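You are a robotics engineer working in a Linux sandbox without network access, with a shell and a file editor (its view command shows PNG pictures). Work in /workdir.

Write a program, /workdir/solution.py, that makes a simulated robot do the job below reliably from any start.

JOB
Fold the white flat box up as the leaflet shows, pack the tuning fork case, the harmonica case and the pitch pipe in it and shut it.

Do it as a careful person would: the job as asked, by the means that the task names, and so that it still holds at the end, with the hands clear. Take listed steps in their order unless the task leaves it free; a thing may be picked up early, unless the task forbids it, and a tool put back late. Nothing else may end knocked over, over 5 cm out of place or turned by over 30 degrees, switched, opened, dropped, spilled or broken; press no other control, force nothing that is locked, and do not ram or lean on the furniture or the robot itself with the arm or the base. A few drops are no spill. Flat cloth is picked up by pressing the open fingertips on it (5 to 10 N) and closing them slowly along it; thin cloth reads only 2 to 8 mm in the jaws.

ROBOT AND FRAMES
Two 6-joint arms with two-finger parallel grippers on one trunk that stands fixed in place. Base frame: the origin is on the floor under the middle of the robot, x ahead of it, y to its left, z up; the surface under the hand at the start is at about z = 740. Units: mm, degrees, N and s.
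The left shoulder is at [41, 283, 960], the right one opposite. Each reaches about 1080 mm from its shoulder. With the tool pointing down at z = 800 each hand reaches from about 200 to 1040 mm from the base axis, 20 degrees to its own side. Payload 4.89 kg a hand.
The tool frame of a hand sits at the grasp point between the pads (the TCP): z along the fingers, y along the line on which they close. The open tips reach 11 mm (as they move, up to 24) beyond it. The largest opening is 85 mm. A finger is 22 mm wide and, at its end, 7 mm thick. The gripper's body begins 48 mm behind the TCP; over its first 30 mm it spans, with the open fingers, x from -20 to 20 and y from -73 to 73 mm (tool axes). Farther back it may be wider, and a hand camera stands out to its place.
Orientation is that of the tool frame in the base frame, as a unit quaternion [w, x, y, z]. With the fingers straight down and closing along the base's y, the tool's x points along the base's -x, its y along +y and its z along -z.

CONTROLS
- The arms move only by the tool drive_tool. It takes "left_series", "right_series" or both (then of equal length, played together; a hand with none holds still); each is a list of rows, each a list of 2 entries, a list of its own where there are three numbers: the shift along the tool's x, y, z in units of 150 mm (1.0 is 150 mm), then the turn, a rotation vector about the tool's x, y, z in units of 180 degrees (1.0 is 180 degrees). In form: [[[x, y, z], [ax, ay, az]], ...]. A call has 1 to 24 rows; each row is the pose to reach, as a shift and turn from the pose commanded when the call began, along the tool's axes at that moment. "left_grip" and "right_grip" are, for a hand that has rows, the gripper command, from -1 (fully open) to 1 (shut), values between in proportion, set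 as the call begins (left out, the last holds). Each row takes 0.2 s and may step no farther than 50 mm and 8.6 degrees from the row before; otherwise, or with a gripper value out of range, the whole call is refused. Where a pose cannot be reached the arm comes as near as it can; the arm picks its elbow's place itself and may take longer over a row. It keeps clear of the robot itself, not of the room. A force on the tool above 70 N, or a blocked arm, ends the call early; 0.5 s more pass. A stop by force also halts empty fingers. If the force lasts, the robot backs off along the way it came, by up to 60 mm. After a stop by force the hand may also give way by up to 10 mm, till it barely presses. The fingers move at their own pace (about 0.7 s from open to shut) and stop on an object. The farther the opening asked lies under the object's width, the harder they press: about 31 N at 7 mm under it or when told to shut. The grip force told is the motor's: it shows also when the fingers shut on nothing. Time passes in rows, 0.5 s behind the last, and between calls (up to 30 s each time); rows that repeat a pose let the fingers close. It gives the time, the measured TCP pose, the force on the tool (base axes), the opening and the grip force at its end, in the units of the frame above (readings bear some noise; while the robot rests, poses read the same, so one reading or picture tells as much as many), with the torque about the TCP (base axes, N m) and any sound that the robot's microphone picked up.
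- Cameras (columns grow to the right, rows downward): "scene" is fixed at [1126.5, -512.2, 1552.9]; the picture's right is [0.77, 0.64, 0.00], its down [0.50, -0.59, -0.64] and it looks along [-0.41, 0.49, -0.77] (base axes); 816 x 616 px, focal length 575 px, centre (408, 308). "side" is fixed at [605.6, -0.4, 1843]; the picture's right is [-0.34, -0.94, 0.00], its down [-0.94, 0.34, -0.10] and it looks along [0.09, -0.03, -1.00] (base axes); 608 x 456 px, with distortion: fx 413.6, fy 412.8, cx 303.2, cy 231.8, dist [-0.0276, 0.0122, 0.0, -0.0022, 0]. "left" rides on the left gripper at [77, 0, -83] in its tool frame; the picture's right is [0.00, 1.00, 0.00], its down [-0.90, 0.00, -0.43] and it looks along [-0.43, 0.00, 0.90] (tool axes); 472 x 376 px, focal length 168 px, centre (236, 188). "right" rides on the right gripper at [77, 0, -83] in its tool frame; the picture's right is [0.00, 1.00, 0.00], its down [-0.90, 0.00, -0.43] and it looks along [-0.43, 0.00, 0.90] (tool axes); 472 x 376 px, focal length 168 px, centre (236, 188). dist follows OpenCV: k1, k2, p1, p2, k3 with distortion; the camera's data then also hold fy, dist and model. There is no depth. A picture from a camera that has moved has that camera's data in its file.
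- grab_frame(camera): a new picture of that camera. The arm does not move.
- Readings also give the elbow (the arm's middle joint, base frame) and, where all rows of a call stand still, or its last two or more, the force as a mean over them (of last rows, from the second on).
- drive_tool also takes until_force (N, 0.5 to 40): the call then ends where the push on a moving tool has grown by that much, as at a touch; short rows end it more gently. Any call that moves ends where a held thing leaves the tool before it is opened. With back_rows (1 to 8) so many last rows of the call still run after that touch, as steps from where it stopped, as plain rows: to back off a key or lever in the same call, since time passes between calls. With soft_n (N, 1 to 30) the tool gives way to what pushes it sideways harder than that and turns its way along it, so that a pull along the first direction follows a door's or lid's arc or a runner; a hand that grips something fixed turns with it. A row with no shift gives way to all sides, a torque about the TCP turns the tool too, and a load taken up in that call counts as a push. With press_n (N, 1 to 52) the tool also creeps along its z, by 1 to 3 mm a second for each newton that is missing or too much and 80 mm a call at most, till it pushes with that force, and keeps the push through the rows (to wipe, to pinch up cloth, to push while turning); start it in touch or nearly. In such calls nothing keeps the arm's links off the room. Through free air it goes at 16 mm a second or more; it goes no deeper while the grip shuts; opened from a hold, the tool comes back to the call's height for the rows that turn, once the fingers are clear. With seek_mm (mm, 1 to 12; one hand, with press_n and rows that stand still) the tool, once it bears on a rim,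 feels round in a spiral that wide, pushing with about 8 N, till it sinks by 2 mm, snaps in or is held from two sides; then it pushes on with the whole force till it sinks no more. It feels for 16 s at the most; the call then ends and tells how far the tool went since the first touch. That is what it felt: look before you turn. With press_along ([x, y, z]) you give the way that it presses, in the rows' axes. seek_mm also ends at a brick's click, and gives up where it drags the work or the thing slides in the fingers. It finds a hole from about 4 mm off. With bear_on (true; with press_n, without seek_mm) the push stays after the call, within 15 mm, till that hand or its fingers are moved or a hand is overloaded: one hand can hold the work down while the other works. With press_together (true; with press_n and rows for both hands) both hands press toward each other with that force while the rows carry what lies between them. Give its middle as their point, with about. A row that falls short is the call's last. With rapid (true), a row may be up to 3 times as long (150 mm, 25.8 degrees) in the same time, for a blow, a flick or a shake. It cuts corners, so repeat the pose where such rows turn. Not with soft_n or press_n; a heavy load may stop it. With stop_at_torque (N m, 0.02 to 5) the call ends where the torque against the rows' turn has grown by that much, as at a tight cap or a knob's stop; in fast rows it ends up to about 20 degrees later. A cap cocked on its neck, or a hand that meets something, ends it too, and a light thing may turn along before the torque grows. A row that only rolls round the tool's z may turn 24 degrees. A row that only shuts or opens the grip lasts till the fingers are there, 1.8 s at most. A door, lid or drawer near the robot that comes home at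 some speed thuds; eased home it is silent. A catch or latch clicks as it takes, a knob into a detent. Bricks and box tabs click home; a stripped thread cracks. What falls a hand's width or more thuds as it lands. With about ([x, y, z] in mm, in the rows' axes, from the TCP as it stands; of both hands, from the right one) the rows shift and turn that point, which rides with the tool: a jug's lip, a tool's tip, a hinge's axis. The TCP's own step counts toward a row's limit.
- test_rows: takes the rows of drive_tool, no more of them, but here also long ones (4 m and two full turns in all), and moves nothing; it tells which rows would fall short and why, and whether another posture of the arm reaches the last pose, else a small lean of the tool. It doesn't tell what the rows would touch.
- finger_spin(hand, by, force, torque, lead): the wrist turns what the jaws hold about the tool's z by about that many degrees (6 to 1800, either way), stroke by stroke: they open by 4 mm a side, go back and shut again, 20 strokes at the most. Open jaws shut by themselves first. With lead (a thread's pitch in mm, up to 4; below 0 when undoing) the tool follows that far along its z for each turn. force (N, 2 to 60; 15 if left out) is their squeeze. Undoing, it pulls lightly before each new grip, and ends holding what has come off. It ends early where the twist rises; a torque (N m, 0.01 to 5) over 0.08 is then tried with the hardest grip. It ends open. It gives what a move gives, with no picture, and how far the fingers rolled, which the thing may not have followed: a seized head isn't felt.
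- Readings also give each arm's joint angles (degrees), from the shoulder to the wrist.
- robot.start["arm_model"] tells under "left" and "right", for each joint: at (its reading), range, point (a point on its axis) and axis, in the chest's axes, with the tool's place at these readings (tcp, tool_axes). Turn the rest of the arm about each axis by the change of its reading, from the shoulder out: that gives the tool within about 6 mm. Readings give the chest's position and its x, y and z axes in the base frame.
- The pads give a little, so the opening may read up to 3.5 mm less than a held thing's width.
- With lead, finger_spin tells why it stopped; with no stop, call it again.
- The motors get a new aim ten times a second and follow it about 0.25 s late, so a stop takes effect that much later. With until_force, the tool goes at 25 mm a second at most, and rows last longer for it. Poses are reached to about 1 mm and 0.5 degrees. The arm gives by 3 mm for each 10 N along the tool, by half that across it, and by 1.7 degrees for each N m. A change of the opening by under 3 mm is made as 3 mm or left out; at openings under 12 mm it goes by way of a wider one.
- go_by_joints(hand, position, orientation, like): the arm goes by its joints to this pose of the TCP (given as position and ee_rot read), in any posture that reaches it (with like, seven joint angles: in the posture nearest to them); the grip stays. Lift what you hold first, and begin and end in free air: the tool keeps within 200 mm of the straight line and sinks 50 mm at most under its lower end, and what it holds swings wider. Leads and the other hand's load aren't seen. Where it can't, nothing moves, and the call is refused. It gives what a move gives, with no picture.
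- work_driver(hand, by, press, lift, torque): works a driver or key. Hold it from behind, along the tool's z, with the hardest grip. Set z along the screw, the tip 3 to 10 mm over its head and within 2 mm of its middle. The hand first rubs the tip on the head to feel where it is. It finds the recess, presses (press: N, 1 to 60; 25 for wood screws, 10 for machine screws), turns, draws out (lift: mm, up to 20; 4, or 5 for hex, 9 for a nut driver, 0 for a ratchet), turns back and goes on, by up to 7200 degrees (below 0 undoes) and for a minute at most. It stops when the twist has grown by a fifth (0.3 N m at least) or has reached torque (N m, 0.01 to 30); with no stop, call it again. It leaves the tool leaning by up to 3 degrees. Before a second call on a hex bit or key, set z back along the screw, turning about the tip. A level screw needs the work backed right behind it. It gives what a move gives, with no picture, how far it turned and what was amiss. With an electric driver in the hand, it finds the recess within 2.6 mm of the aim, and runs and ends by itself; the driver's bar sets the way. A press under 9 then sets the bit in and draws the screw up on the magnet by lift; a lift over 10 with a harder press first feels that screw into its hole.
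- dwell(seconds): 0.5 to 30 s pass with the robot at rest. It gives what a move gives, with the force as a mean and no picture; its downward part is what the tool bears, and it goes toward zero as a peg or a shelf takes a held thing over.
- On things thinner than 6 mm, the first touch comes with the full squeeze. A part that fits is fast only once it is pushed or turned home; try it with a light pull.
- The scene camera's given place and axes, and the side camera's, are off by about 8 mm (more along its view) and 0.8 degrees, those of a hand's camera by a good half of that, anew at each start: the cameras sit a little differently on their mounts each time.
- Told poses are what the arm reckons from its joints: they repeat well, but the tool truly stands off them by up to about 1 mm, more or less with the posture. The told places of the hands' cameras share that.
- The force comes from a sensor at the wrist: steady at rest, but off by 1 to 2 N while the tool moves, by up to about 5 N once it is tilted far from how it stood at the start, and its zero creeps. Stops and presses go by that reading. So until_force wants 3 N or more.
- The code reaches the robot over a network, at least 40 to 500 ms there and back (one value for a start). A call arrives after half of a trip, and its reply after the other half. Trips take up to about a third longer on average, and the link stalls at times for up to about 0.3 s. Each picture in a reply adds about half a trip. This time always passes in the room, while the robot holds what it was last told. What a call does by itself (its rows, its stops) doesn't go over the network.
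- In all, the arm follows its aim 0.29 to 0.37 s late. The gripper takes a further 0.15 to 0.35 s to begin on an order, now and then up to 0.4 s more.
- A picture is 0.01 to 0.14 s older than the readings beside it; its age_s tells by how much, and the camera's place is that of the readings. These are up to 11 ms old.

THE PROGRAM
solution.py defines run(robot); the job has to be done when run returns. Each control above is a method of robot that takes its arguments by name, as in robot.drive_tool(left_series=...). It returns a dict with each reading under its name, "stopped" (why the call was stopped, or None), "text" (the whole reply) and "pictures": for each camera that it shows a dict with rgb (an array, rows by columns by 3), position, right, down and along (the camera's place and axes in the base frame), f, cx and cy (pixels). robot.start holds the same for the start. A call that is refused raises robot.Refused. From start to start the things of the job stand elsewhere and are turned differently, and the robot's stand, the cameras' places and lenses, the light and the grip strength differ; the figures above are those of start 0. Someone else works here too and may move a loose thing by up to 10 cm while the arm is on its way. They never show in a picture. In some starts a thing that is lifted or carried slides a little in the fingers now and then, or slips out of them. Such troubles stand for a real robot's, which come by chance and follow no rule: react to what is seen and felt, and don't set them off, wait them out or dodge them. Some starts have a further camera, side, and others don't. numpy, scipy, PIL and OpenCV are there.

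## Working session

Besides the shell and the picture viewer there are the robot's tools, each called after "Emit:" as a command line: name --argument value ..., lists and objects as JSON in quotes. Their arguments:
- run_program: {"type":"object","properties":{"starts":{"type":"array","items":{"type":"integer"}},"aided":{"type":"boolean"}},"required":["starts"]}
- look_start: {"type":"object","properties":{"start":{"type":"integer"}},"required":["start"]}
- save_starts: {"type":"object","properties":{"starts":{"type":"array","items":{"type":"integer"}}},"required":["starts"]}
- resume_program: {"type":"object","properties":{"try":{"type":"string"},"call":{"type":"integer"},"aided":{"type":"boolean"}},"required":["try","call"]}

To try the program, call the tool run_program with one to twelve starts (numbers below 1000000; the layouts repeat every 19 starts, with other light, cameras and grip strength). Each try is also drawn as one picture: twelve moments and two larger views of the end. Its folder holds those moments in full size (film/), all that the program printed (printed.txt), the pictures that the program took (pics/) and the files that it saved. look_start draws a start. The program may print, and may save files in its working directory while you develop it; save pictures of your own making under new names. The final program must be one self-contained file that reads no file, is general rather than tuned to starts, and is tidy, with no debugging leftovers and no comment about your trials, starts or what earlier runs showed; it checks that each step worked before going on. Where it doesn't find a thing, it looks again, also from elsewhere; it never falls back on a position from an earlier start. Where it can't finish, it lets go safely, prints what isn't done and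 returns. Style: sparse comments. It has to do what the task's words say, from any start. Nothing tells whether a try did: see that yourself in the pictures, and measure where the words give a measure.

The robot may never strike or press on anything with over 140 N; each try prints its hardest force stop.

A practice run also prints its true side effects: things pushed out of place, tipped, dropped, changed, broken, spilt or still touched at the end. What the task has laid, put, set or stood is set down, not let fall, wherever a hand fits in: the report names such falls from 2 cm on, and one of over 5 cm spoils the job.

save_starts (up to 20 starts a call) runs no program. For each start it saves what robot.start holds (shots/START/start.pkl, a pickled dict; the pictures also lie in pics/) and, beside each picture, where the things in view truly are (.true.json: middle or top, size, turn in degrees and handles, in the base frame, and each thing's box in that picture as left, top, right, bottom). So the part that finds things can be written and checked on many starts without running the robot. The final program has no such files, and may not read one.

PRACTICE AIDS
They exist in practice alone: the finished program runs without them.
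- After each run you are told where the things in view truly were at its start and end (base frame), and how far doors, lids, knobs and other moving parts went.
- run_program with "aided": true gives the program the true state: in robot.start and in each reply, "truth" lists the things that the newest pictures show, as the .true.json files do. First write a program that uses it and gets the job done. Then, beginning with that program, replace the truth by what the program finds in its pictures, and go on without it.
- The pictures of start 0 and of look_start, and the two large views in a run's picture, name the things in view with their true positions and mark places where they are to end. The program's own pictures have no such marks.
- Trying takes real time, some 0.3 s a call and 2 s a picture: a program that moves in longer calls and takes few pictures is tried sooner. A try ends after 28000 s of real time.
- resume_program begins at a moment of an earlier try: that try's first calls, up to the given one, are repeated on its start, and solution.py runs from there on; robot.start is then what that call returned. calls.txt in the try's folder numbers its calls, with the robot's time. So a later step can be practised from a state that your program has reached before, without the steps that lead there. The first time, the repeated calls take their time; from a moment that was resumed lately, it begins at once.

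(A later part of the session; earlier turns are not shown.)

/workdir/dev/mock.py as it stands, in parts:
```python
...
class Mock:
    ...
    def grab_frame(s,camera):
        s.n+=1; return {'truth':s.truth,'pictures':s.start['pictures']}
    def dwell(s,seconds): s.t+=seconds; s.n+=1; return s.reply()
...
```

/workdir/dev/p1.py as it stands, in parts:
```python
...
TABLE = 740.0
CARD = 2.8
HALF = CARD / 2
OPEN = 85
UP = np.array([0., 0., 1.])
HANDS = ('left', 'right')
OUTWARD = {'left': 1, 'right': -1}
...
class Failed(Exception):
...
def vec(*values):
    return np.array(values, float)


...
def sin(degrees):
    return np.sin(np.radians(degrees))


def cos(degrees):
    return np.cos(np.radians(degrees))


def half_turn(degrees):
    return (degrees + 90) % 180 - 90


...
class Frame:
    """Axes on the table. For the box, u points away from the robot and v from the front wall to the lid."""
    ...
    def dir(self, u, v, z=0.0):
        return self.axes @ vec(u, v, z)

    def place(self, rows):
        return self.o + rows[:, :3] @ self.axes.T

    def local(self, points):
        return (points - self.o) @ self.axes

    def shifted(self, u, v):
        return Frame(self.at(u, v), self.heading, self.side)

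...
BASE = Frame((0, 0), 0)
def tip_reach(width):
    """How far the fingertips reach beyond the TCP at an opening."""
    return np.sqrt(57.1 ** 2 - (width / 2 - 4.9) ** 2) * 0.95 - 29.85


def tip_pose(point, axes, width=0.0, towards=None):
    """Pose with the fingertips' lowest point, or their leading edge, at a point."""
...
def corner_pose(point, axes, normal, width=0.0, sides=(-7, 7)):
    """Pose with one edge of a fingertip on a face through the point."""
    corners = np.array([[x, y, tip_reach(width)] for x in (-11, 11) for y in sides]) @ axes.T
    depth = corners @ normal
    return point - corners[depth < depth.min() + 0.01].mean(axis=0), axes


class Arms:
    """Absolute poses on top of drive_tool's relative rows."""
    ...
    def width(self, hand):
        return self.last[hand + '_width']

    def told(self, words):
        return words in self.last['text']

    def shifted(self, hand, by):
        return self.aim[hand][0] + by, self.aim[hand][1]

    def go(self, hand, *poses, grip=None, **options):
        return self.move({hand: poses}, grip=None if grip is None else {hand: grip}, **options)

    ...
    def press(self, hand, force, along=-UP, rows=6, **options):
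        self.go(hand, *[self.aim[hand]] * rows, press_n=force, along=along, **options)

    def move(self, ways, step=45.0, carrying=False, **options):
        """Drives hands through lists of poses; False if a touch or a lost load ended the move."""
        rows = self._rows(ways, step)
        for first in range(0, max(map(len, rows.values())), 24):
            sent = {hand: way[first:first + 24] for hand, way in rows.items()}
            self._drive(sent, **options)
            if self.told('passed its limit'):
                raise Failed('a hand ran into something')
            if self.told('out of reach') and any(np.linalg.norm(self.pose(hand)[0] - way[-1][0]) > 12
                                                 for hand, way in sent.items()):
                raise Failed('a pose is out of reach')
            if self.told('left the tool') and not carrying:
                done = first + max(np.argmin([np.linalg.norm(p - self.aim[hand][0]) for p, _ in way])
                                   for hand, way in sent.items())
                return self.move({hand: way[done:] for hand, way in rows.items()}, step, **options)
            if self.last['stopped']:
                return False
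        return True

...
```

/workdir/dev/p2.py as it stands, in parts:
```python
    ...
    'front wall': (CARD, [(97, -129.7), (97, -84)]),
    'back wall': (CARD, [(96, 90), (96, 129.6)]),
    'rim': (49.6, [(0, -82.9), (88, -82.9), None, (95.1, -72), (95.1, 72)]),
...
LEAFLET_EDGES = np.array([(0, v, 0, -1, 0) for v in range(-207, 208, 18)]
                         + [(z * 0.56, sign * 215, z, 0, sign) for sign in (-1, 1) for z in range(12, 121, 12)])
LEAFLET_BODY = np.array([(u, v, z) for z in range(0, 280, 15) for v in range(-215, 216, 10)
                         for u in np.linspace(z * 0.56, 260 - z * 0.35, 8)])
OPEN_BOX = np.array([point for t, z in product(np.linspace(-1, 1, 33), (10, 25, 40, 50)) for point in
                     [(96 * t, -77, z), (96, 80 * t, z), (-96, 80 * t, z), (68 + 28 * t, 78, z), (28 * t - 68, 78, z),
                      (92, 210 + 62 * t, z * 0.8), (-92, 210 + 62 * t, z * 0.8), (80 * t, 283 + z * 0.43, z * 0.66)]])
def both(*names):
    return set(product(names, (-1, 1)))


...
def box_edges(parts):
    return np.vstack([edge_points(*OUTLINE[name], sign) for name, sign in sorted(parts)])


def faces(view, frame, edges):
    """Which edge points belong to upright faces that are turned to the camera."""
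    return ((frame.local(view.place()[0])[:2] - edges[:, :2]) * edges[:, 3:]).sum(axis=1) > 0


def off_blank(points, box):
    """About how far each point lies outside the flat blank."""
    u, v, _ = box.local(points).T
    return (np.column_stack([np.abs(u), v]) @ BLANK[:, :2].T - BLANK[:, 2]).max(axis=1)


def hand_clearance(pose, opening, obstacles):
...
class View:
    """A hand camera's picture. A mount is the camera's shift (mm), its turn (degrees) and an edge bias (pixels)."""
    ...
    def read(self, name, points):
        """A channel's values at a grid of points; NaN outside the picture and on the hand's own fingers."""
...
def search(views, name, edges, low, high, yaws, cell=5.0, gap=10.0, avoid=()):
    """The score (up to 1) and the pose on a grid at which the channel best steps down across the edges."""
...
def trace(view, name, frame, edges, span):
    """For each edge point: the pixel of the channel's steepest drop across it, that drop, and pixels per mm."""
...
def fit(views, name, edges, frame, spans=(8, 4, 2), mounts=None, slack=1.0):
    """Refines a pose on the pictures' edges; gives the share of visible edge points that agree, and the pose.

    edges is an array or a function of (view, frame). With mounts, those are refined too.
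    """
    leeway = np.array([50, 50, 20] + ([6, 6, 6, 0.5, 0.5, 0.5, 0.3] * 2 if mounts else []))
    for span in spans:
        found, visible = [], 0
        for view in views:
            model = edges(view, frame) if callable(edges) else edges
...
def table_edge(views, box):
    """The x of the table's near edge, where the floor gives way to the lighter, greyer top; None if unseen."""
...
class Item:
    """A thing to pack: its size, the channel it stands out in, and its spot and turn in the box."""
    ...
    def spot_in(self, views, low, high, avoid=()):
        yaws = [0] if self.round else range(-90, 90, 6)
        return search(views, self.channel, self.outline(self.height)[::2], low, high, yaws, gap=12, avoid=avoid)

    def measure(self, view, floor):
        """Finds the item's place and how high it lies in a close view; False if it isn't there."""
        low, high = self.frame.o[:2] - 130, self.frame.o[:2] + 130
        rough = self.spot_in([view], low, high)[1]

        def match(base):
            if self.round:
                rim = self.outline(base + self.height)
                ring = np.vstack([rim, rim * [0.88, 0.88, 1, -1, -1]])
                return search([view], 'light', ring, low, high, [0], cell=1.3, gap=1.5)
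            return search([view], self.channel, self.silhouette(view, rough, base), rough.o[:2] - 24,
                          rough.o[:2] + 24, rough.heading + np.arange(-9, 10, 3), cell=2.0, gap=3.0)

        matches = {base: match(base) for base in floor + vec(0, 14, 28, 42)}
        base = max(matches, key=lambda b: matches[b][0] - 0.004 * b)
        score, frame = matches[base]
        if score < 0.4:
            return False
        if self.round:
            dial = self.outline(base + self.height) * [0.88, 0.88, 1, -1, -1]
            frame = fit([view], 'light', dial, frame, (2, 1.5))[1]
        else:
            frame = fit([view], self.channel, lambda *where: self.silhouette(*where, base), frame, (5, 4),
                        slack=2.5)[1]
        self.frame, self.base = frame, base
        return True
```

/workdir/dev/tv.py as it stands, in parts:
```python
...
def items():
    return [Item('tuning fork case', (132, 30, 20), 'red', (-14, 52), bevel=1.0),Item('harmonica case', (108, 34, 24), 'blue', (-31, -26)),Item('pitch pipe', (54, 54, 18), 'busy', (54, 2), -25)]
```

```bash
cd /workdir; sed -i 's/floor + vec(0, 14, 28, 42)/floor + np.arange(0, 43, 7)/' dev/p2.py; cat > dev/p3.py <<'E'


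# ---------------------------------------------------------------- the job

# Places of the two hands for a look over the whole table: x, |y|, z and the wrist's lean.
LOOKOUTS = [(640, 240, 1080, -10), (560, 170, 1040, 0), (720, 340, 1080, -18), (700, 140, 1010, 0)]


def home(hand):
    return vec(600, 330 * OUTWARD[hand], 960), BASE.hand()


class Job:
    def __init__(self, robot):
        self.arms = Arms(robot)
        self.mounts = {hand: np.zeros(7) for hand in HANDS}
        self.items = [Item('tuning fork case', (132, 30, 20), 'red', (-14, 52), bevel=1.0),
                      Item('harmonica case', (108, 34, 24), 'blue', (-31, -26)),
                      Item('pitch pipe', (54, 54, 18), 'busy', (54, 2), turn=-25)]
        self.parts = both('front', 'side', 'wing', 'flap')
        self.box = self.leaflet = self.edge = None
        self.front_hand = self.lid_hand = self.carrier = None

    def steps(self):
        return [('find the box and the things', self.survey), ('make room to fold', self.make_room),
                ('fold the sides', self.fold_sides), ('fold the ears', self.fold_ears),
                ('fold the front wall', self.fold_front), ('lock the inner wall', self.lock_front),
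                ('fold the wings and the flap', self.fold_lid_edges), ('pack the things', self.pack),
                ('raise the back wall', self.raise_back), ('shut the lid', self.shut)]

    # Getting about

    def rise(self, height=85):
        ways = {hand: [(vec(*p[:2], max(p[2], TABLE + height + 24)), axes)] for hand, (p, axes) in self.arms.aim.items()}
        self.arms.move(ways)

    def over(self, hand, pose, height=85):
        """The way up, across and down to a pose."""
        start, top = self.arms.aim[hand], TABLE + height + 24
        return [(vec(*p[:2], max(p[2], top)), axes) for p, axes in (start, pose)] + [pose]

    def station(self, poses, grip):
        """Brings both hands to the box, each from its own end."""
        self.rise()
        ways = {}
        for hand, pose in poses.items():
            up, across, down = self.over(hand, pose)
            back = self.box.dir(0, -45 if hand == self.front_hand else 45)
            ways[hand] = [(up[0] + back, up[1]), (across[0] + back, across[1]), across, down]
        self.arms.move(ways, grip=grip)

    def go_home(self, hands=HANDS):
        hands = [hand for hand in hands if np.linalg.norm(self.arms.aim[hand][0] - home(hand)[0]) > 10]
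        if hands:
            self.arms.move({hand: self.over(hand, home(hand))[::2] for hand in hands})

    def holding(self, hand, u, v, lean):
        return tip_pose(self.box.at(u, v, 8), self.box.hand(lean=(0, -lean if hand == self.front_hand else lean)))

    def let_go(self):
        arms = self.arms
        try:
            if self.carrier:
                arms.go(self.carrier, arms.shifted(self.carrier, -UP * 100), step=4, until_force=6)
            arms.move({hand: [arms.aim[hand]] for hand in HANDS}, grip={hand: arms.width(hand) + 18 for hand in HANDS})
            arms.move({hand: [arms.shifted(hand, -arms.aim[hand][1][:, 2] * 50)] for hand in HANDS}, step=15)
            self.rise(200)
            self.go_home()
        except (Failed, arms.robot.Refused) as trouble:
            print('Could not withdraw the hands:', trouble)

    # Looking

    def view(self, hand):
        picture = self.arms.robot.grab_frame(camera=hand)['pictures'][hand]
        return View(hand, picture, self.arms.pose(hand), self.arms.width(hand), self.mounts)

    def look_from(self, poses):
        if any(self.arms.aim[hand][0][2] < TABLE + 105 for hand in HANDS):
            self.rise()
        self.arms.move({hand: [pose] for hand, pose in poses.items()}, grip=dict.fromkeys(HANDS, OPEN))
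        return [self.view(hand) for hand in HANDS]

    def look_wide(self, attempt=0):
        x, y, z, lean = LOOKOUTS[attempt % len(LOOKOUTS)]
        return self.look_from({hand: (vec(x, y * OUTWARD[hand], z), BASE.hand(lean=(lean, 0))) for hand in HANDS})

    def look_at_box(self, v=115, yaw=0, height=175):
        x, y, _ = self.box.at(0, v)
        return self.look_from({hand: (vec(min(x + 20, 750), y + 155 * out, TABLE + height),
                                      BASE.hand((-cos(yaw), out * sin(yaw)))) for hand, out in OUTWARD.items()})

    def search_box(self, views, yaws, side=1):
        edges = box_edges(self.parts)[::2] * [1, side, 1, 1, side]
        score, frame = search(views, 'light', edges, (480, -350), (1000, 350), yaws)
        flipped = abs(frame.heading - half_turn(frame.heading)) > 90
        return score, Frame(frame.o, half_turn(frame.heading), -side if flipped else side)

    def survey(self):
        """Finds the blank, corrects the cameras' mounts on its outline, then finds everything else."""
        outline = box_edges(self.parts)
        for attempt in range(len(LOOKOUTS)):
            self.mounts.update({hand: np.zeros(7) for hand in HANDS})
            views = self.look_wide(attempt)
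            score, box = self.search_box(views, range(-180, 180, 3))
            if score < 0.45:
                continue
            self.box = fit(views, 'light', outline, box, (14, 8), self.mounts)[1]
            for yaw in (80, -55, 0):
                views += self.look_at_box(60, yaw)
            agreement, self.box = fit(views, 'light', outline, self.box, (12, 8, 4, 2), self.mounts)
            for view in views:
                view.channels.clear()
            self.edge = table_edge(views, self.box)
            if agreement > 0.85 and self.edge:
                break
        else:
            raise Failed('the flat box or the edge of the table was not seen')
        self.front_hand, self.lid_hand = ('right', 'left')[::self.box.side]
        score, leaflet = search(views, 'light', LEAFLET_EDGES, (self.edge + 280, -400), (1200, 400), range(-30, 31, 3))
        self.leaflet = leaflet if score > 0.5 else Frame((self.edge + 380, 0), 0)
        for item in self.items:
            self.spot(item, views[:2])
        for item in self.items:
            self.locate(item)

    def relocate(self):
        """Measures the box afresh on the edges that it has in its present state."""
        def edges(view, frame):
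            rows = box_edges(self.parts)
            return rows[(rows[:, 2] == CARD) | ~faces(view, frame, rows)]

        for attempt in range(4):
            if attempt:
                views = self.look_wide(attempt - 1)
                box = self.search_box(views, self.box.heading + np.arange(-30, 31, 3), self.box.side)[1]
                agreement, box = fit(views, 'light', edges, box, (14, 8, 4), slack=1.5)
                self.box = box if agreement > 0.5 else self.box
            views = self.look_at_box()
            agreement, box = fit(views, 'light', edges, self.box, (12, 6, 3), slack=1.5)
            if agreement > 0.6:
                self.box = box
                return views
        raise Failed('the box was not seen')

    def shows(self, views, parts):
        """The share of the parts' edges that is seen where the box's pose puts them."""
        drops = np.concatenate([trace(view, 'light', self.box, box_edges(parts), 5)[1] for view in views])
        return (drops > 0.15).sum() / max(np.isfinite(drops).sum(), 1)

    # Finding and moving the things

    def spot(self, item, views, avoid=()):
        score, frame = item.spot_in(views, (self.edge - 10, -620), (1120, 620), avoid)
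        item.frame, item.base = frame if score > 0.4 else None, 0.0

    def locate(self, item):
        """Hovers over the item until it is seen right under the hand; gives that hand, its axes and its opening."""
        empty, looks = [], 0
        for _ in range(10):
            if item.frame is None:
                self.go_home()
                self.spot(item, self.look_wide(looks), empty)
                looks += 1
                continue
            before = item.frame
            hand, axes, opening = self.plan_grasp(item)
            hover = before.at(0, 0, item.base + 12) - axes[:, 2] * 85, axes
            if self.clearance(hover, opening, []) > 0:
                near = np.linalg.norm(self.arms.aim[hand][0] - hover[0]) < 130
                self.go_home([other for other in HANDS if other != hand or not near])
                self.arms.go(hand, hover, grip=opening)
                if item.measure(self.view(hand), CARD if off_blank(before.o[None], self.box) < 0 else 0.0):
                    turned = abs(half_turn(item.frame.heading - before.heading))
                    if np.linalg.norm(item.frame.o - before.o) < 20 and turned < 15:
                        return self.plan_grasp(item)
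                    continue
            empty = empty[-1:] + [before.o] if looks else []
            item.frame = None
        raise Failed(f'the {item.name} was not found')

    def clearance(self, pose, opening, others):
        obstacles = [self.leaflet.place(LEAFLET_BODY)] + [other.points() for other in others]
        if ('rim', 1) in self.parts:
            obstacles.append(self.box.place(OPEN_BOX))
        return hand_clearance(pose, opening, np.vstack(obstacles))

    def others(self, item):
        return [other for other in self.items if other is not item and other.frame]

    def reach(self, point):
        """The hand for a point, the bearing from its shoulder and the lean that the distance asks for."""
        hand = 'left' if point[1] > 0 else 'right'
        x, y = point[:2] - vec(41, 283 * OUTWARD[hand])
        return hand, np.degrees(np.arctan2(y, x)), np.clip((np.hypot(x, y) - 885) / 4.3, 0, 45)

    def plan_grasp(self, item):
        hand, bearing, lean = self.reach(item.frame.o)
        headings = [half_turn(item.frame.heading)]
        if item.round:
            headings = [bearing] if lean > 3 else range(-90, 91, 15)
        options = []
        for heading, margin in product(headings, (26, 18, 11)):
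            axes = Frame((0, 0), bearing).hand((-cos(heading - bearing), -sin(heading - bearing)), (-lean, 0))
            room = self.clearance(self.grasp_pose(item, axes), item.width + margin, self.others(item))
            options.append((min(room, 5) + 0.2 * min(room, 30) + 0.25 * margin - 0.02 * abs(heading),
                            axes, item.width + margin))
        return hand, *max(options, key=lambda option: option[0])[1:]

    def grasp_pose(self, item, axes):
        return tip_pose(item.frame.at(0, 0, item.base + 5) + axes[:, 2] * vec(8, 8, 0), axes, item.width)

    def carry(self, item, grasp, goal, height):
        """Takes the item to a tool pose and sets it down there; False if it was missed or lost, or met something."""
        arms, (hand, axes, opening) = self.arms, grasp
        pick = self.grasp_pose(item, axes)
        hover = pick[0] - axes[:, 2] * 70, axes
        arms.go(hand, hover, (pick[0] - axes[:, 2] * 32, axes), step=25, grip=opening)
        arms.go(hand, pick, step=5, until_force=6)
        if arms.grip(hand, item.width - 8) < item.width - 4:
            arms.grip(hand, item.height - 8)
        if not item.height - 4 < arms.width(hand) < item.width + 8:
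            arms.grip(hand, opening)
            arms.go(hand, hover, step=25)
            return False
        self.carrier, clear = hand, (goal[0] + UP * 30, goal[1])
        if arms.go(hand, *self.over(hand, clear, height + item.base), step=30, carrying=True):
            arms.go(hand, (goal[0] - UP * 8, goal[1]), step=3, until_force=8, carrying=True)
        if arms.told('left the tool') or arms.width(hand) < item.width - 6 and arms.width(hand) < item.height - 4:
            item.frame, self.carrier = Frame(arms.pose(hand)[0], item.frame.heading), None
            arms.go(hand, self.over(hand, arms.aim[hand], 75)[0])
            return False
        if arms.pose(hand)[0][2] > goal[0][2] + 10 and not item.base:
            arms.go(hand, *self.over(hand, (pick[0] + UP * 30, axes), height), step=30, carrying=True)
            arms.go(hand, (pick[0] - UP * 8, axes), step=3, until_force=8, carrying=True)
            for other in self.items:
                other.packed = False
        position, held = arms.pose(hand)
        turn = held @ axes.T @ item.frame.axes[:, 0]
        item.frame = Frame(position + held @ axes.T @ (item.frame.o - pick[0]), np.degrees(np.arctan2(turn[1], turn[0])))
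        item.base, self.carrier = 0.0, None
        arms.grip(hand, arms.width(hand) + 7)
        arms.go(hand, arms.shifted(hand, -held[:, 2] * 75), step=30)
        return np.linalg.norm(position - goal[0]) < 15

    def awkward(self, points):
        middle = points.mean(axis=0)
        return self.reach(middle)[2] > 0 or self.leaflet.local(middle)[0] > -40

    def in_way(self, points, route):
        return (off_blank(points, route[-1]).min() < 38
                or min(off_blank(points, frame).min() for frame in route) < 12)

    def put_aside(self, item, grasp, route):
        """Moves a thing to a free place in easy reach on its side of the box."""
        points, others = item.points(), np.vstack([other.points() for other in self.others(item)] + [np.zeros((1, 3))])
        options = []
        for x, y in product(np.arange(self.edge + 85, 880, 20), range(240, 451, 15)):
            shift = vec(x, y * OUTWARD[grasp[0]], TABLE - item.base) - item.frame.o
            moved = points + shift
            if not (self.awkward(moved + vec(50, 0, 0)) or self.in_way(moved, route)):
                gap = np.linalg.norm(moved[:, None, :2] - others[:, :2], axis=2).min()
                room = min(gap, 55) + min(off_blank(moved, route[-1]).min(), 55)
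                options.append((room - 0.05 * np.linalg.norm(shift), shift))
        if not options:
            raise Failed(f'there is no free place for the {item.name}')
        position, axes = self.grasp_pose(item, grasp[1])
        shift = max(options, key=lambda option: option[0])[1]
        return self.carry(item, grasp, (position + shift, axes), 66 if ('rim', 1) in self.parts else 40)

    def pack(self):
        stale = True
        for _ in range(24):
            item = next((item for item in self.items if not item.packed), None)
            if item is None:
                return
            if stale:
                self.relocate()
            grasp, stale = self.locate(item), False
            box = self.box
            askew = 0 if item.round else abs(half_turn(item.frame.heading - box.heading))
            if np.linalg.norm(box.local(item.frame.o)[:2] - item.spot) < 6 and askew < 6 and item.base < 12:
                item.packed, stale = True, True
            elif self.awkward(item.points()):
                self.put_aside(item, grasp, [box])
            else:
                axes = box.hand((-cos(item.turn), -sin(item.turn)))
                self.carry(item, grasp, tip_pose(box.at(*item.spot, CARD + 5), axes, item.width), 66)
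        raise Failed('the things do not come to lie in their places')

    # Sliding the blank to the table's edge, where a finger gets under the near panels

    def route_to(self, y):
        box, x = self.box, self.edge + 103
        return [Frame((box.o[0] + (x - box.o[0]) * t, box.o[1] + (y - box.o[1]) * max(0, t - 0.4) / 0.6),
                      box.heading * (1 - t), box.side) for t in np.linspace(0, 1, 11)]

    def make_room(self):
        foot = self.leaflet.place(LEAFLET_BODY[LEAFLET_BODY[:, 2] == 0])

        def cost(route):
            return (sum(self.in_way(item.points(), route) for item in self.items)
                    + 5 * (min(off_blank(foot, frame).min() for frame in route[2:]) < 8)
                    + abs(route[-1].o[1] - self.box.o[1]) / 1000)

        for _ in range(12):
            self.go_home()
            self.relocate()
            route = min((self.route_to(y * self.box.side) for y in range(-110, -9, 10)), key=cost)
            item = next((item for item in self.items if self.in_way(item.points(), route)), None)
            du, dv, _ = self.box.o - route[-1].o
            if item:
                grasp = self.locate(item)
                if self.in_way(item.points(), route):
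                    self.put_aside(item, grasp, route)
                    self.locate(item)
            elif abs(du) > 6 or abs(dv) > 15 or abs(self.box.heading) > 1.5:
                self.drag(route)
            elif self.things_stayed():
                return
        raise Failed('the box does not get to the edge of the table')

    def things_stayed(self):
        views = self.look_wide()
        strays = [item for item in self.items if np.linalg.norm(
            item.spot_in(views, item.frame.o[:2] - 130, item.frame.o[:2] + 130)[1].o - item.frame.o) > 30]
        for item in strays:
            self.locate(item)
        return not any(self.in_way(item.points(), [self.box]) for item in strays)

    def drag(self, route):
        arms, ways = self.arms, {}
        for hand, u, v, lean in ((self.front_hand, 0, -15, -12), (self.lid_hand, 20, 230, 12)):
            ways[hand] = [tip_pose(frame.at(u, v, 6), frame.hand(lean=(-8, lean))) for frame in route]
        arms.move({hand: self.over(hand, way[0])[1:] for hand, way in ways.items()}, grip=dict.fromkeys(HANDS, 0))
        arms.move({hand: [arms.aim[hand]] * 6 for hand in HANDS}, press_n=12)
        for hand, way in ways.items():
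            start = way[0][0]
            # The pads creep on the card, so the fingers go a little farther than the blank should.
            stretch = 1.12 + 5 / max(np.linalg.norm(way[-1][0] - start), 4)
            ways[hand] = [(vec(*(start + (p - start) * stretch)[:2], arms.aim[hand][0][2]), axes) for p, axes in way[1:]]
        arms.move(ways, step=8, press_n=12)
        arms.move({hand: [arms.shifted(hand, UP * 30)] for hand in HANDS}, step=15)
        self.box = route[-1]

    # Folding

    def fold(self, hand, hinge, inward, length, hold, top=178, push=18, radii=None, below=10):
        """Folds a flat panel about its hinge while the other hand holds the blank down.

        Gives how far the blank gave way, and whether the finger felt the panel both half way and at the top.
        """
        arms, box = self.arms, self.box
        holder = self.lid_hand if hand == self.front_hand else self.front_hand
        sideways = abs(inward @ box.dir(1, 0)) > 0.5
        axes = box.hand((-1, 0) if sideways else (0, -1 if hand == self.front_hand else 1))
        first, second = radii or (length, length)

        def outside(z):
            return tip_pose(hinge - inward * (length + 6) + UP * z, axes, 0, inward)

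        def arc(radius, angle):
            return inward * radius * (1 - cos(angle)) + UP * radius * sin(angle)

        def behind(angle):
            radius, drop = (length, below) if angle <= 90 else (length - below, 0)
            return tip_pose(hinge - inward * (radius * cos(angle) + HALF * sin(angle))
                            + UP * (HALF + radius * sin(angle) - HALF * cos(angle) - drop), axes, 0, inward)

        self.station({holder: hold, hand: outside(4)}, {holder: 0, hand: 0})
        arms.press(holder, 40, bear_on=True)
        unloaded = arms.force(hand)
        arms.go(hand, arms.shifted(hand, -UP * 7), step=2, until_force=4)
        level = arms.aim[hand][0][2]

        # Friction on the panel's edge breaks the crease; a second, lower bite then lifts it.
        arms.go(hand, *[arms.shifted(hand, -UP * (1.5 + max(0, -inward[0]) * push * 0.15))] * 6,
                press_n=push, along=inward)
        gave = np.clip((arms.pose(hand)[0] - outside(0)[0]) @ inward - 6, -3, 8)
        origin = vec(*arms.aim[hand][0][:2], level)
        arms.go(hand, *[(origin + arc(first, angle), axes) for angle in (5, 10, 15, 20, 25, 30, 34, 38, 38, 32, 26, 21, 17)],
                press_n=push, along=inward)
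        hinge = hinge + inward * gave
        arms.go(hand, arms.shifted(hand, -inward * 8), outside(10), outside(3), step=10)
        arms.press(hand, 7, inward, rows=5)
        angles = np.linspace(np.degrees(np.arcsin(10 / second)), 50, int(second / 8) + 2)
        origin = arms.aim[hand][0] - arc(second, angles[0])
        arms.go(hand, *[(origin + arc(second, angle), axes) for angle in angles[1:]], press_n=8, along=inward)
        felt = [np.linalg.norm(arms.force(hand) - unloaded)]

        far = top > 150
        arms.go(hand, *map(behind, [*np.linspace(58, top, 13 if far else 6), top, top]), step=20)
        felt.append(np.linalg.norm(arms.force(hand) - unloaded))
        arms.go(hand, *map(behind, np.linspace(top, 65 if far else 40, 6)[1:]))
        return gave, min(felt) > 2

    def fold_panel(self, part, hand, hinge, inward, length, hold, **options):
        holder = self.lid_hand if hand == self.front_hand else self.front_hand
        self.parts.discard(part)
        for _ in range(3):
            folded = self.fold(hand, self.box.at(*hinge), self.box.dir(*inward), length,
                               self.holding(holder, *hold), **options)[1]
            self.relocate()
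            if folded:
                return
        raise Failed(f'a {part[0]} does not come up')

    def fold_sides(self):
        for sign in (-1, 1):
            self.fold_panel(('side', sign), self.front_hand, (sign * 96.5, -25), (-sign, 0), 48.2, (-sign * 45, 30, 25))

    def fold_ear(self, end, sign):
        """Sweeps an ear inwards with one finger; a back ear is then pinched flat to its side, which is felt."""
        arms, box, opening = self.arms, self.box, 50
        hand, holder = (self.front_hand, self.lid_hand)[::-end]
        axes, hinge = box.hand((0, end)), box.at(sign * 96.5, end * 78.3, 22)

        def behind(angle):
            along, out = box.dir(-sign * sin(angle), end * cos(angle)), box.dir(sign * cos(angle), end * sin(angle))
            point = hinge + along * 38 + out * (HALF + 4.5 * abs(cos(angle)) + 11 * abs(sin(angle)))
            return tip_pose(point + box.dir(sign, 0) * (opening / 2 + 3.5), axes, opening)

        hold = self.holding(holder, 0, -end * 30, 22)
        if np.linalg.norm(arms.aim[holder][0] - hold[0]) > 25:
            self.station({holder: hold, hand: behind(-65)}, {holder: 0, hand: opening})
            arms.press(holder, 20, bear_on=True)
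        else:
            arms.go(hand, *self.over(hand, behind(-65), 60), grip=opening)
        astride = tip_pose(hinge + box.dir(-sign * (2 if end > 0 else 16.5), -end * 35), axes, opening)
        arms.go(hand, *map(behind, np.linspace(-50, 118, 12)), astride)
        if end < 0:
            arms.grip(hand, 36)
            arms.go(hand, *map(behind, (118, 95, 75)), (behind(75)[0] + UP * 42, axes), step=20, grip=opening)
            return True
        pinched = arms.grip(hand, 0)
        arms.grip(hand, 24)
        arms.go(hand, arms.shifted(hand, UP * 42), step=15)
        return pinched > 5

    def fold_ears(self):
        for end in (-1, 1):
            signs = [-1, 1]
            for _ in range(3):
                missed = [sign for sign in signs if not self.fold_ear(end, sign)]
                views = self.relocate()
                signs = missed if end > 0 else [sign for sign in signs if self.shows(views, [('ear', sign)]) > 0.7]
                if not signs:
                    break
            else:
                raise Failed('an ear does not fold in')

    def fold_front(self):
        """Creases the front wall, then pinches the narrow strip above it and creases that."""
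        arms, hand = self.arms, self.front_hand

        def pinch(wall, strip, back=0):
            box = self.box
            point = (box.at(0, -81.5, HALF) + box.dir(0, -cos(wall), sin(wall)) * 48.2
                     + box.dir(0, -cos(wall + strip), sin(wall + strip)) * (2.5 + tip_reach(0) + back))
            return point, box.hand(lean=(0, wall + strip - 90))

        self.parts -= both('front')
        for _ in range(3):
            gave = self.fold(hand, self.box.at(0, -81.5), self.box.dir(0, 1), 102.1, self.holding(self.lid_hand, 0, 62, 38),
                             top=98, push=22, radii=(56, 82), below=20)[0]
            self.box = self.box.shifted(0, gave - 1)
            arms.go(hand, arms.shifted(hand, self.box.dir(0, -25, 35)), pinch(42, 10, 70), grip=46)
            arms.go(hand, pinch(42, 10), step=15)
            if arms.grip(hand, 0) > 1.5:
                break
            self.relocate()
        else:
            raise Failed('the front wall does not come up')
        arms.go(hand, pinch(41, 35), pinch(40, 65), pinch(36, 97), step=10)
        arms.go(hand, pinch(38, 70), pinch(40, 48), step=10)
        arms.grip(hand, 26)
        arms.go(hand, pinch(40, 48, 70))
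        self.box = self.box.shifted(0, -1)

    def nudge(self, *places, **options):
        """Leads the outer corner of the front hand's shut fingertips through (v, z, lean) places."""
        poses = []
        for v, z, *lean in places:
            axes = self.box.hand((0, -1), (0, sum(lean)))
            poses.append((self.box.at(0, v, z) - axes @ vec(11, 0, tip_reach(0)), axes))
        self.arms.go(self.front_hand, *poses, **options)
        return self.arms.force(self.front_hand) @ self.box.axes

    def roll_in(self):
        """Pushes the front wall upright and rolls the inner wall over it and down."""
        over = [(-84, 69), (-72, 57), (-68, 50), (-59, 50), (-52, 48)]
        self.nudge((-190, 110), (-180, 73), grip=0)
        self.nudge((-140, 73), (-107, 77), *over, step=7)
        for _ in range(5):
            self.nudge((-70, 58), (-84, 69), (-90, 71), step=7)
            self.nudge(*over, step=6)
            if self.nudge((-49, 41), step=6)[2] < 14 and self.nudge((-51, 31, 3), step=6)[2] < 18:
                return
        raise Failed('the inner wall jams')

    def latch(self):
        """Draws the inner wall against the front wall and presses it down till its tabs click."""
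        arms, hand = self.arms, self.front_hand
        self.nudge((-52, 18, 6), (-54, 5.5, 6), step=6)
        arms.press(self.lid_hand, 52, bear_on=True)
        self.nudge((-62, 5, 6), (-68, 5, 6), (-74, 5.5, 6), (-79, 6, 6), step=3)
        clicks = arms.last['text'].count('click')
        for v in (-82, -85, -88, -91):
            pull = self.nudge((v, 6, 6), step=1.5)[1]
            clicks += arms.last['text'].count('click')
            if clicks > 1 or pull > 28:
                break
        self.nudge((-66, 8, 6), (-62, 62), step=15)
        clicks += arms.last['text'].count('click')
        self.nudge((-84, 62), (-84, 55))
        for force in (15, 25, 35, 45):
            arms.press(hand, force)
            clicks += arms.last['text'].count('click')
            standing = arms.pose(hand)[0][2] > TABLE + 65
            if clicks > 1 or not standing:
                break
        self.nudge((-84, 85))
        return clicks > 0 and standing

    def lock_front(self):
        for _ in range(3):
            self.roll_in()
            if self.latch():
                self.parts |= both('rim', 'back wall')
                self.relocate()
                return
            self.relocate()
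            self.arms.go(self.lid_hand, *self.over(self.lid_hand, self.holding(self.lid_hand, 0, 62, 38)), grip=0)
            self.arms.press(self.lid_hand, 40, bear_on=True)
        raise Failed('the tabs do not click home')

    def fold_lid_edges(self):
        for _ in range(3):
            if self.box.at(-132, 225)[0] < self.edge - 8:
                break
            self.drag(self.route_to(self.box.o[1]))
            self.relocate()
        for sign in (-1, 1):
            self.fold_panel(('wing', sign), self.lid_hand, (sign * 92, 225), (-sign, 0), 40, (-sign * 40, 170, 20))
        self.parts -= both('flap')
        self.fold_panel(('flap', 1), self.lid_hand, (0, 282.6), (0, -1), 39.4, (0, 150, 20), top=115)

    # Shutting

    def lid_point(self, back, lid, along, out=0.0):
        """A point along the lid and out from its outer face, for the angles of the back wall and the lid."""
        box, angle = self.box, back + lid
        return (box.at(0, 81.5 + 48.1 * cos(back), HALF + 48.1 * sin(back))
                + box.dir(0, cos(angle), sin(angle)) * along + box.dir(0, sin(angle), -cos(angle)) * out)

    def on_wall(self):
        return tip_pose(self.box.at(0, -78.1, 18), self.box.hand(), 10)

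    def on_lid(self, lid, along):
        """One open finger on the lid, which leaves the other one behind the back wall."""
        box = self.box
        axes = box.hand(lean=(0, 25))
        front = -np.sign(axes[:, 1] @ box.dir(0, 1))
        return corner_pose(self.lid_point(90, lid, along, HALF), axes, box.dir(0, cos(lid), sin(lid)), OPEN,
                           (front * 42.5, front * 49.5))

    def before_box(self, v, z, lean=25):
        return corner_pose(self.box.at(0, v, z), self.box.hand(lean=(0, -lean)), self.box.dir(0, -1))

    def raise_back(self):
        """Holds the front wall and lifts the lid by its flap, which creases the back wall."""
        arms, holder, hand = self.arms, self.front_hand, self.lid_hand

        def on_flap(back, flap, out=0):
            axes = self.box.hand(lean=(0, 90 - back - flap))
            return self.lid_point(back, 0, 153) - axes[:, 2] * (tip_reach(3) + 21 + out), axes

        for _ in range(3):
            self.relocate()
            self.station({holder: self.on_wall(), hand: on_flap(0, 57, 35)}, {holder: 30, hand: 42})
            arms.go(hand, on_flap(0, 57), step=15)
            arms.move({h: [arms.aim[h]] for h in HANDS}, grip=dict.fromkeys(HANDS, 0))
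            if arms.width(holder) > 6 and arms.width(hand) > 1.5:
                break
            arms.move({h: [arms.aim[h]] for h in HANDS}, grip=dict.fromkeys(HANDS, 30))
        else:
            raise Failed('the flap or the front wall was missed')
        arms.go(hand, *[on_flap(back, 57 - back * 0.42) for back in np.linspace(0, 72, 12)[1:]])
        lifted = arms.width(hand) > 1.5
        arms.go(hand, on_flap(60, 42), on_flap(48, 55), on_flap(38, 66))
        arms.grip(hand, 30)
        arms.go(hand, on_flap(38, 66, 45))
        if not lifted:
            raise Failed('the flap slipped from the fingers')

    def swing_lid_up(self):
        """Gets under the raised lid and pushes it upright."""
        arms, box, hand = self.arms, self.box, self.lid_hand

        def under(v, z, lean=36):
            return corner_pose(box.at(0, v, z), box.hand((0, 1), (0, lean)), box.dir(0, 1), sides=(0,))

        arms.go(hand, under(320, 170, 20), under(310, 19), grip=0)
        arms.go(hand, *[under(81.5 + 180 * cos(angle), 180 * sin(angle)) for angle in range(6, 55, 8)], step=20)
        start, end = arms.aim[hand][1], box.hand(lean=(0, 25))
        spin, way = Rotation.from_matrix(start.T @ end).as_rotvec(), []
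        for t in np.linspace(0, 1, 7)[1:]:
            axes, angle = start @ Rotation.from_rotvec(spin * t).as_matrix(), 54 + 14 * t
            way.append((box.at(0, 90.5 + 178 * cos(angle), 178 * sin(angle) - 4) - axes[:, 2] * tip_reach(0), axes))
        arms.go(hand, *way, step=20)
        arms.go(hand, arms.shifted(hand, end[:, 2] * 20), grip=OPEN, step=4)

    def lower_lid(self):
        arms, holder, hand = self.arms, self.front_hand, self.lid_hand
        arms.go(hand, self.on_lid(2, 110), self.on_lid(10, 98), self.on_lid(18, 88), step=15)
        arms.grip(holder, 26)
        arms.go(holder, arms.shifted(holder, UP * 45), arms.shifted(holder, self.box.dir(0, -70, 45)))
        arms.go(holder, *[self.before_box(v, z, 60) for v, z in ((-110, 60), (-95, 38), (-84, 38))], grip=0)
        arms.go(hand, *[self.on_lid(lid, max(78, 95.2 - lid * 0.4)) for lid in range(24, 73, 6)], step=10)
        arms.go(holder, self.before_box(-130, 45, 55), self.before_box(-130, 110, 35))

    def tuck_flap(self):
        """Pushes the flap behind the front wall as the lid comes down; a flap on top of the wall is felt."""
        arms, pusher, hand, at = self.arms, self.front_hand, self.lid_hand, self.before_box
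        unloaded = arms.force(hand)[2]
        for extra in (0, 2, 4):
            arms.go(pusher, at(-105, 100), at(-92, 88))
            arms.go(pusher, at(-80, 79), at(-70, 73), at(-61.5 + extra, 70), step=5)
            arms.move({hand: [self.on_lid(75, 77.2), self.on_lid(79, 76)],
                       pusher: [at(-62.5 + extra, 66), at(-64 + extra, 62)]}, step=3)
            arms.go(pusher, at(-84, 64), at(-90, 95), step=10)
            if arms.force(hand)[2] - unloaded < 6:
                return
            arms.go(hand, self.on_lid(70, 78), step=5)
        raise Failed('the flap does not go in')

    def press_lid(self):
        arms, pusher, hand, at = self.arms, self.front_hand, self.lid_hand, self.before_box
        arms.go(pusher, at(-48, 95), at(-48, 86))
        arms.go(pusher, at(-48, 44), step=3, until_force=14)
        arms.press(pusher, 25)
        down = arms.pose(pusher)[0][2] < at(-48, 60)[0][2]
        arms.go(pusher, at(-48, 100), step=10)
        arms.go(pusher, at(-150, 130))
        arms.go(hand, arms.shifted(hand, self.box.dir(0, 8, 10)), arms.shifted(hand, self.box.dir(0, 15, 70)), step=10)
        arms.go(hand, arms.shifted(hand, self.box.dir(0, 80, 130)))
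        return down

    def is_shut(self):
        def edges(view, frame):
            rows = box_edges(both('shut'))
            return rows[~faces(view, frame, rows)]

        self.arms.robot.dwell(seconds=3)
        views = self.look_at_box(v=0, height=260)
        agreement, box = fit(views, 'light', edges, self.box, (10, 6, 4), slack=2)
        return agreement > 0.75 and np.linalg.norm(box.o - self.box.o) < 15

    def shut(self):
        arms, holder, hand = self.arms, self.front_hand, self.lid_hand
        self.swing_lid_up()
        for attempt in range(3):
            if attempt:
                position, axes = self.on_lid(2, 110)
                behind = position + self.box.dir(0, 90), axes
                arms.move({holder: self.over(holder, self.on_wall(), 150), hand: self.over(hand, behind, 230)},
                          grip={holder: 30, hand: OPEN})
                arms.grip(holder, 0)
            self.lower_lid()
            self.tuck_flap()
            if self.press_lid() & self.is_shut():
                self.go_home()
                return
        raise Failed('the lid does not stay shut')


def run(robot):
    job = Job(robot)
    steps = job.steps()
    for index, (_, step) in enumerate(steps):
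        try:
            step()
        except (Failed, robot.Refused) as trouble:
            print(f'Stopped: {trouble}. Not done:', ', '.join(name for name, _ in steps[index:]))
            job.let_go()
            return
    print('The box is folded, packed and shut.')
E
cat dev/p1.py dev/p2.py dev/p3.py > dev/final.py; python3 -c "import ast;ast.parse(open('/workdir/dev/final.py').read())"; wc dev/final.py; awk 'length>120{print FILENAME":"FNR": "length}' dev/final.py
```

```text
 1179  6775 57797 dev/final.py
dev/final.py:526: 121
dev/final.py:732: 121
dev/final.py:833: 121
dev/final.py:873: 125
dev/final.py:956: 124
```

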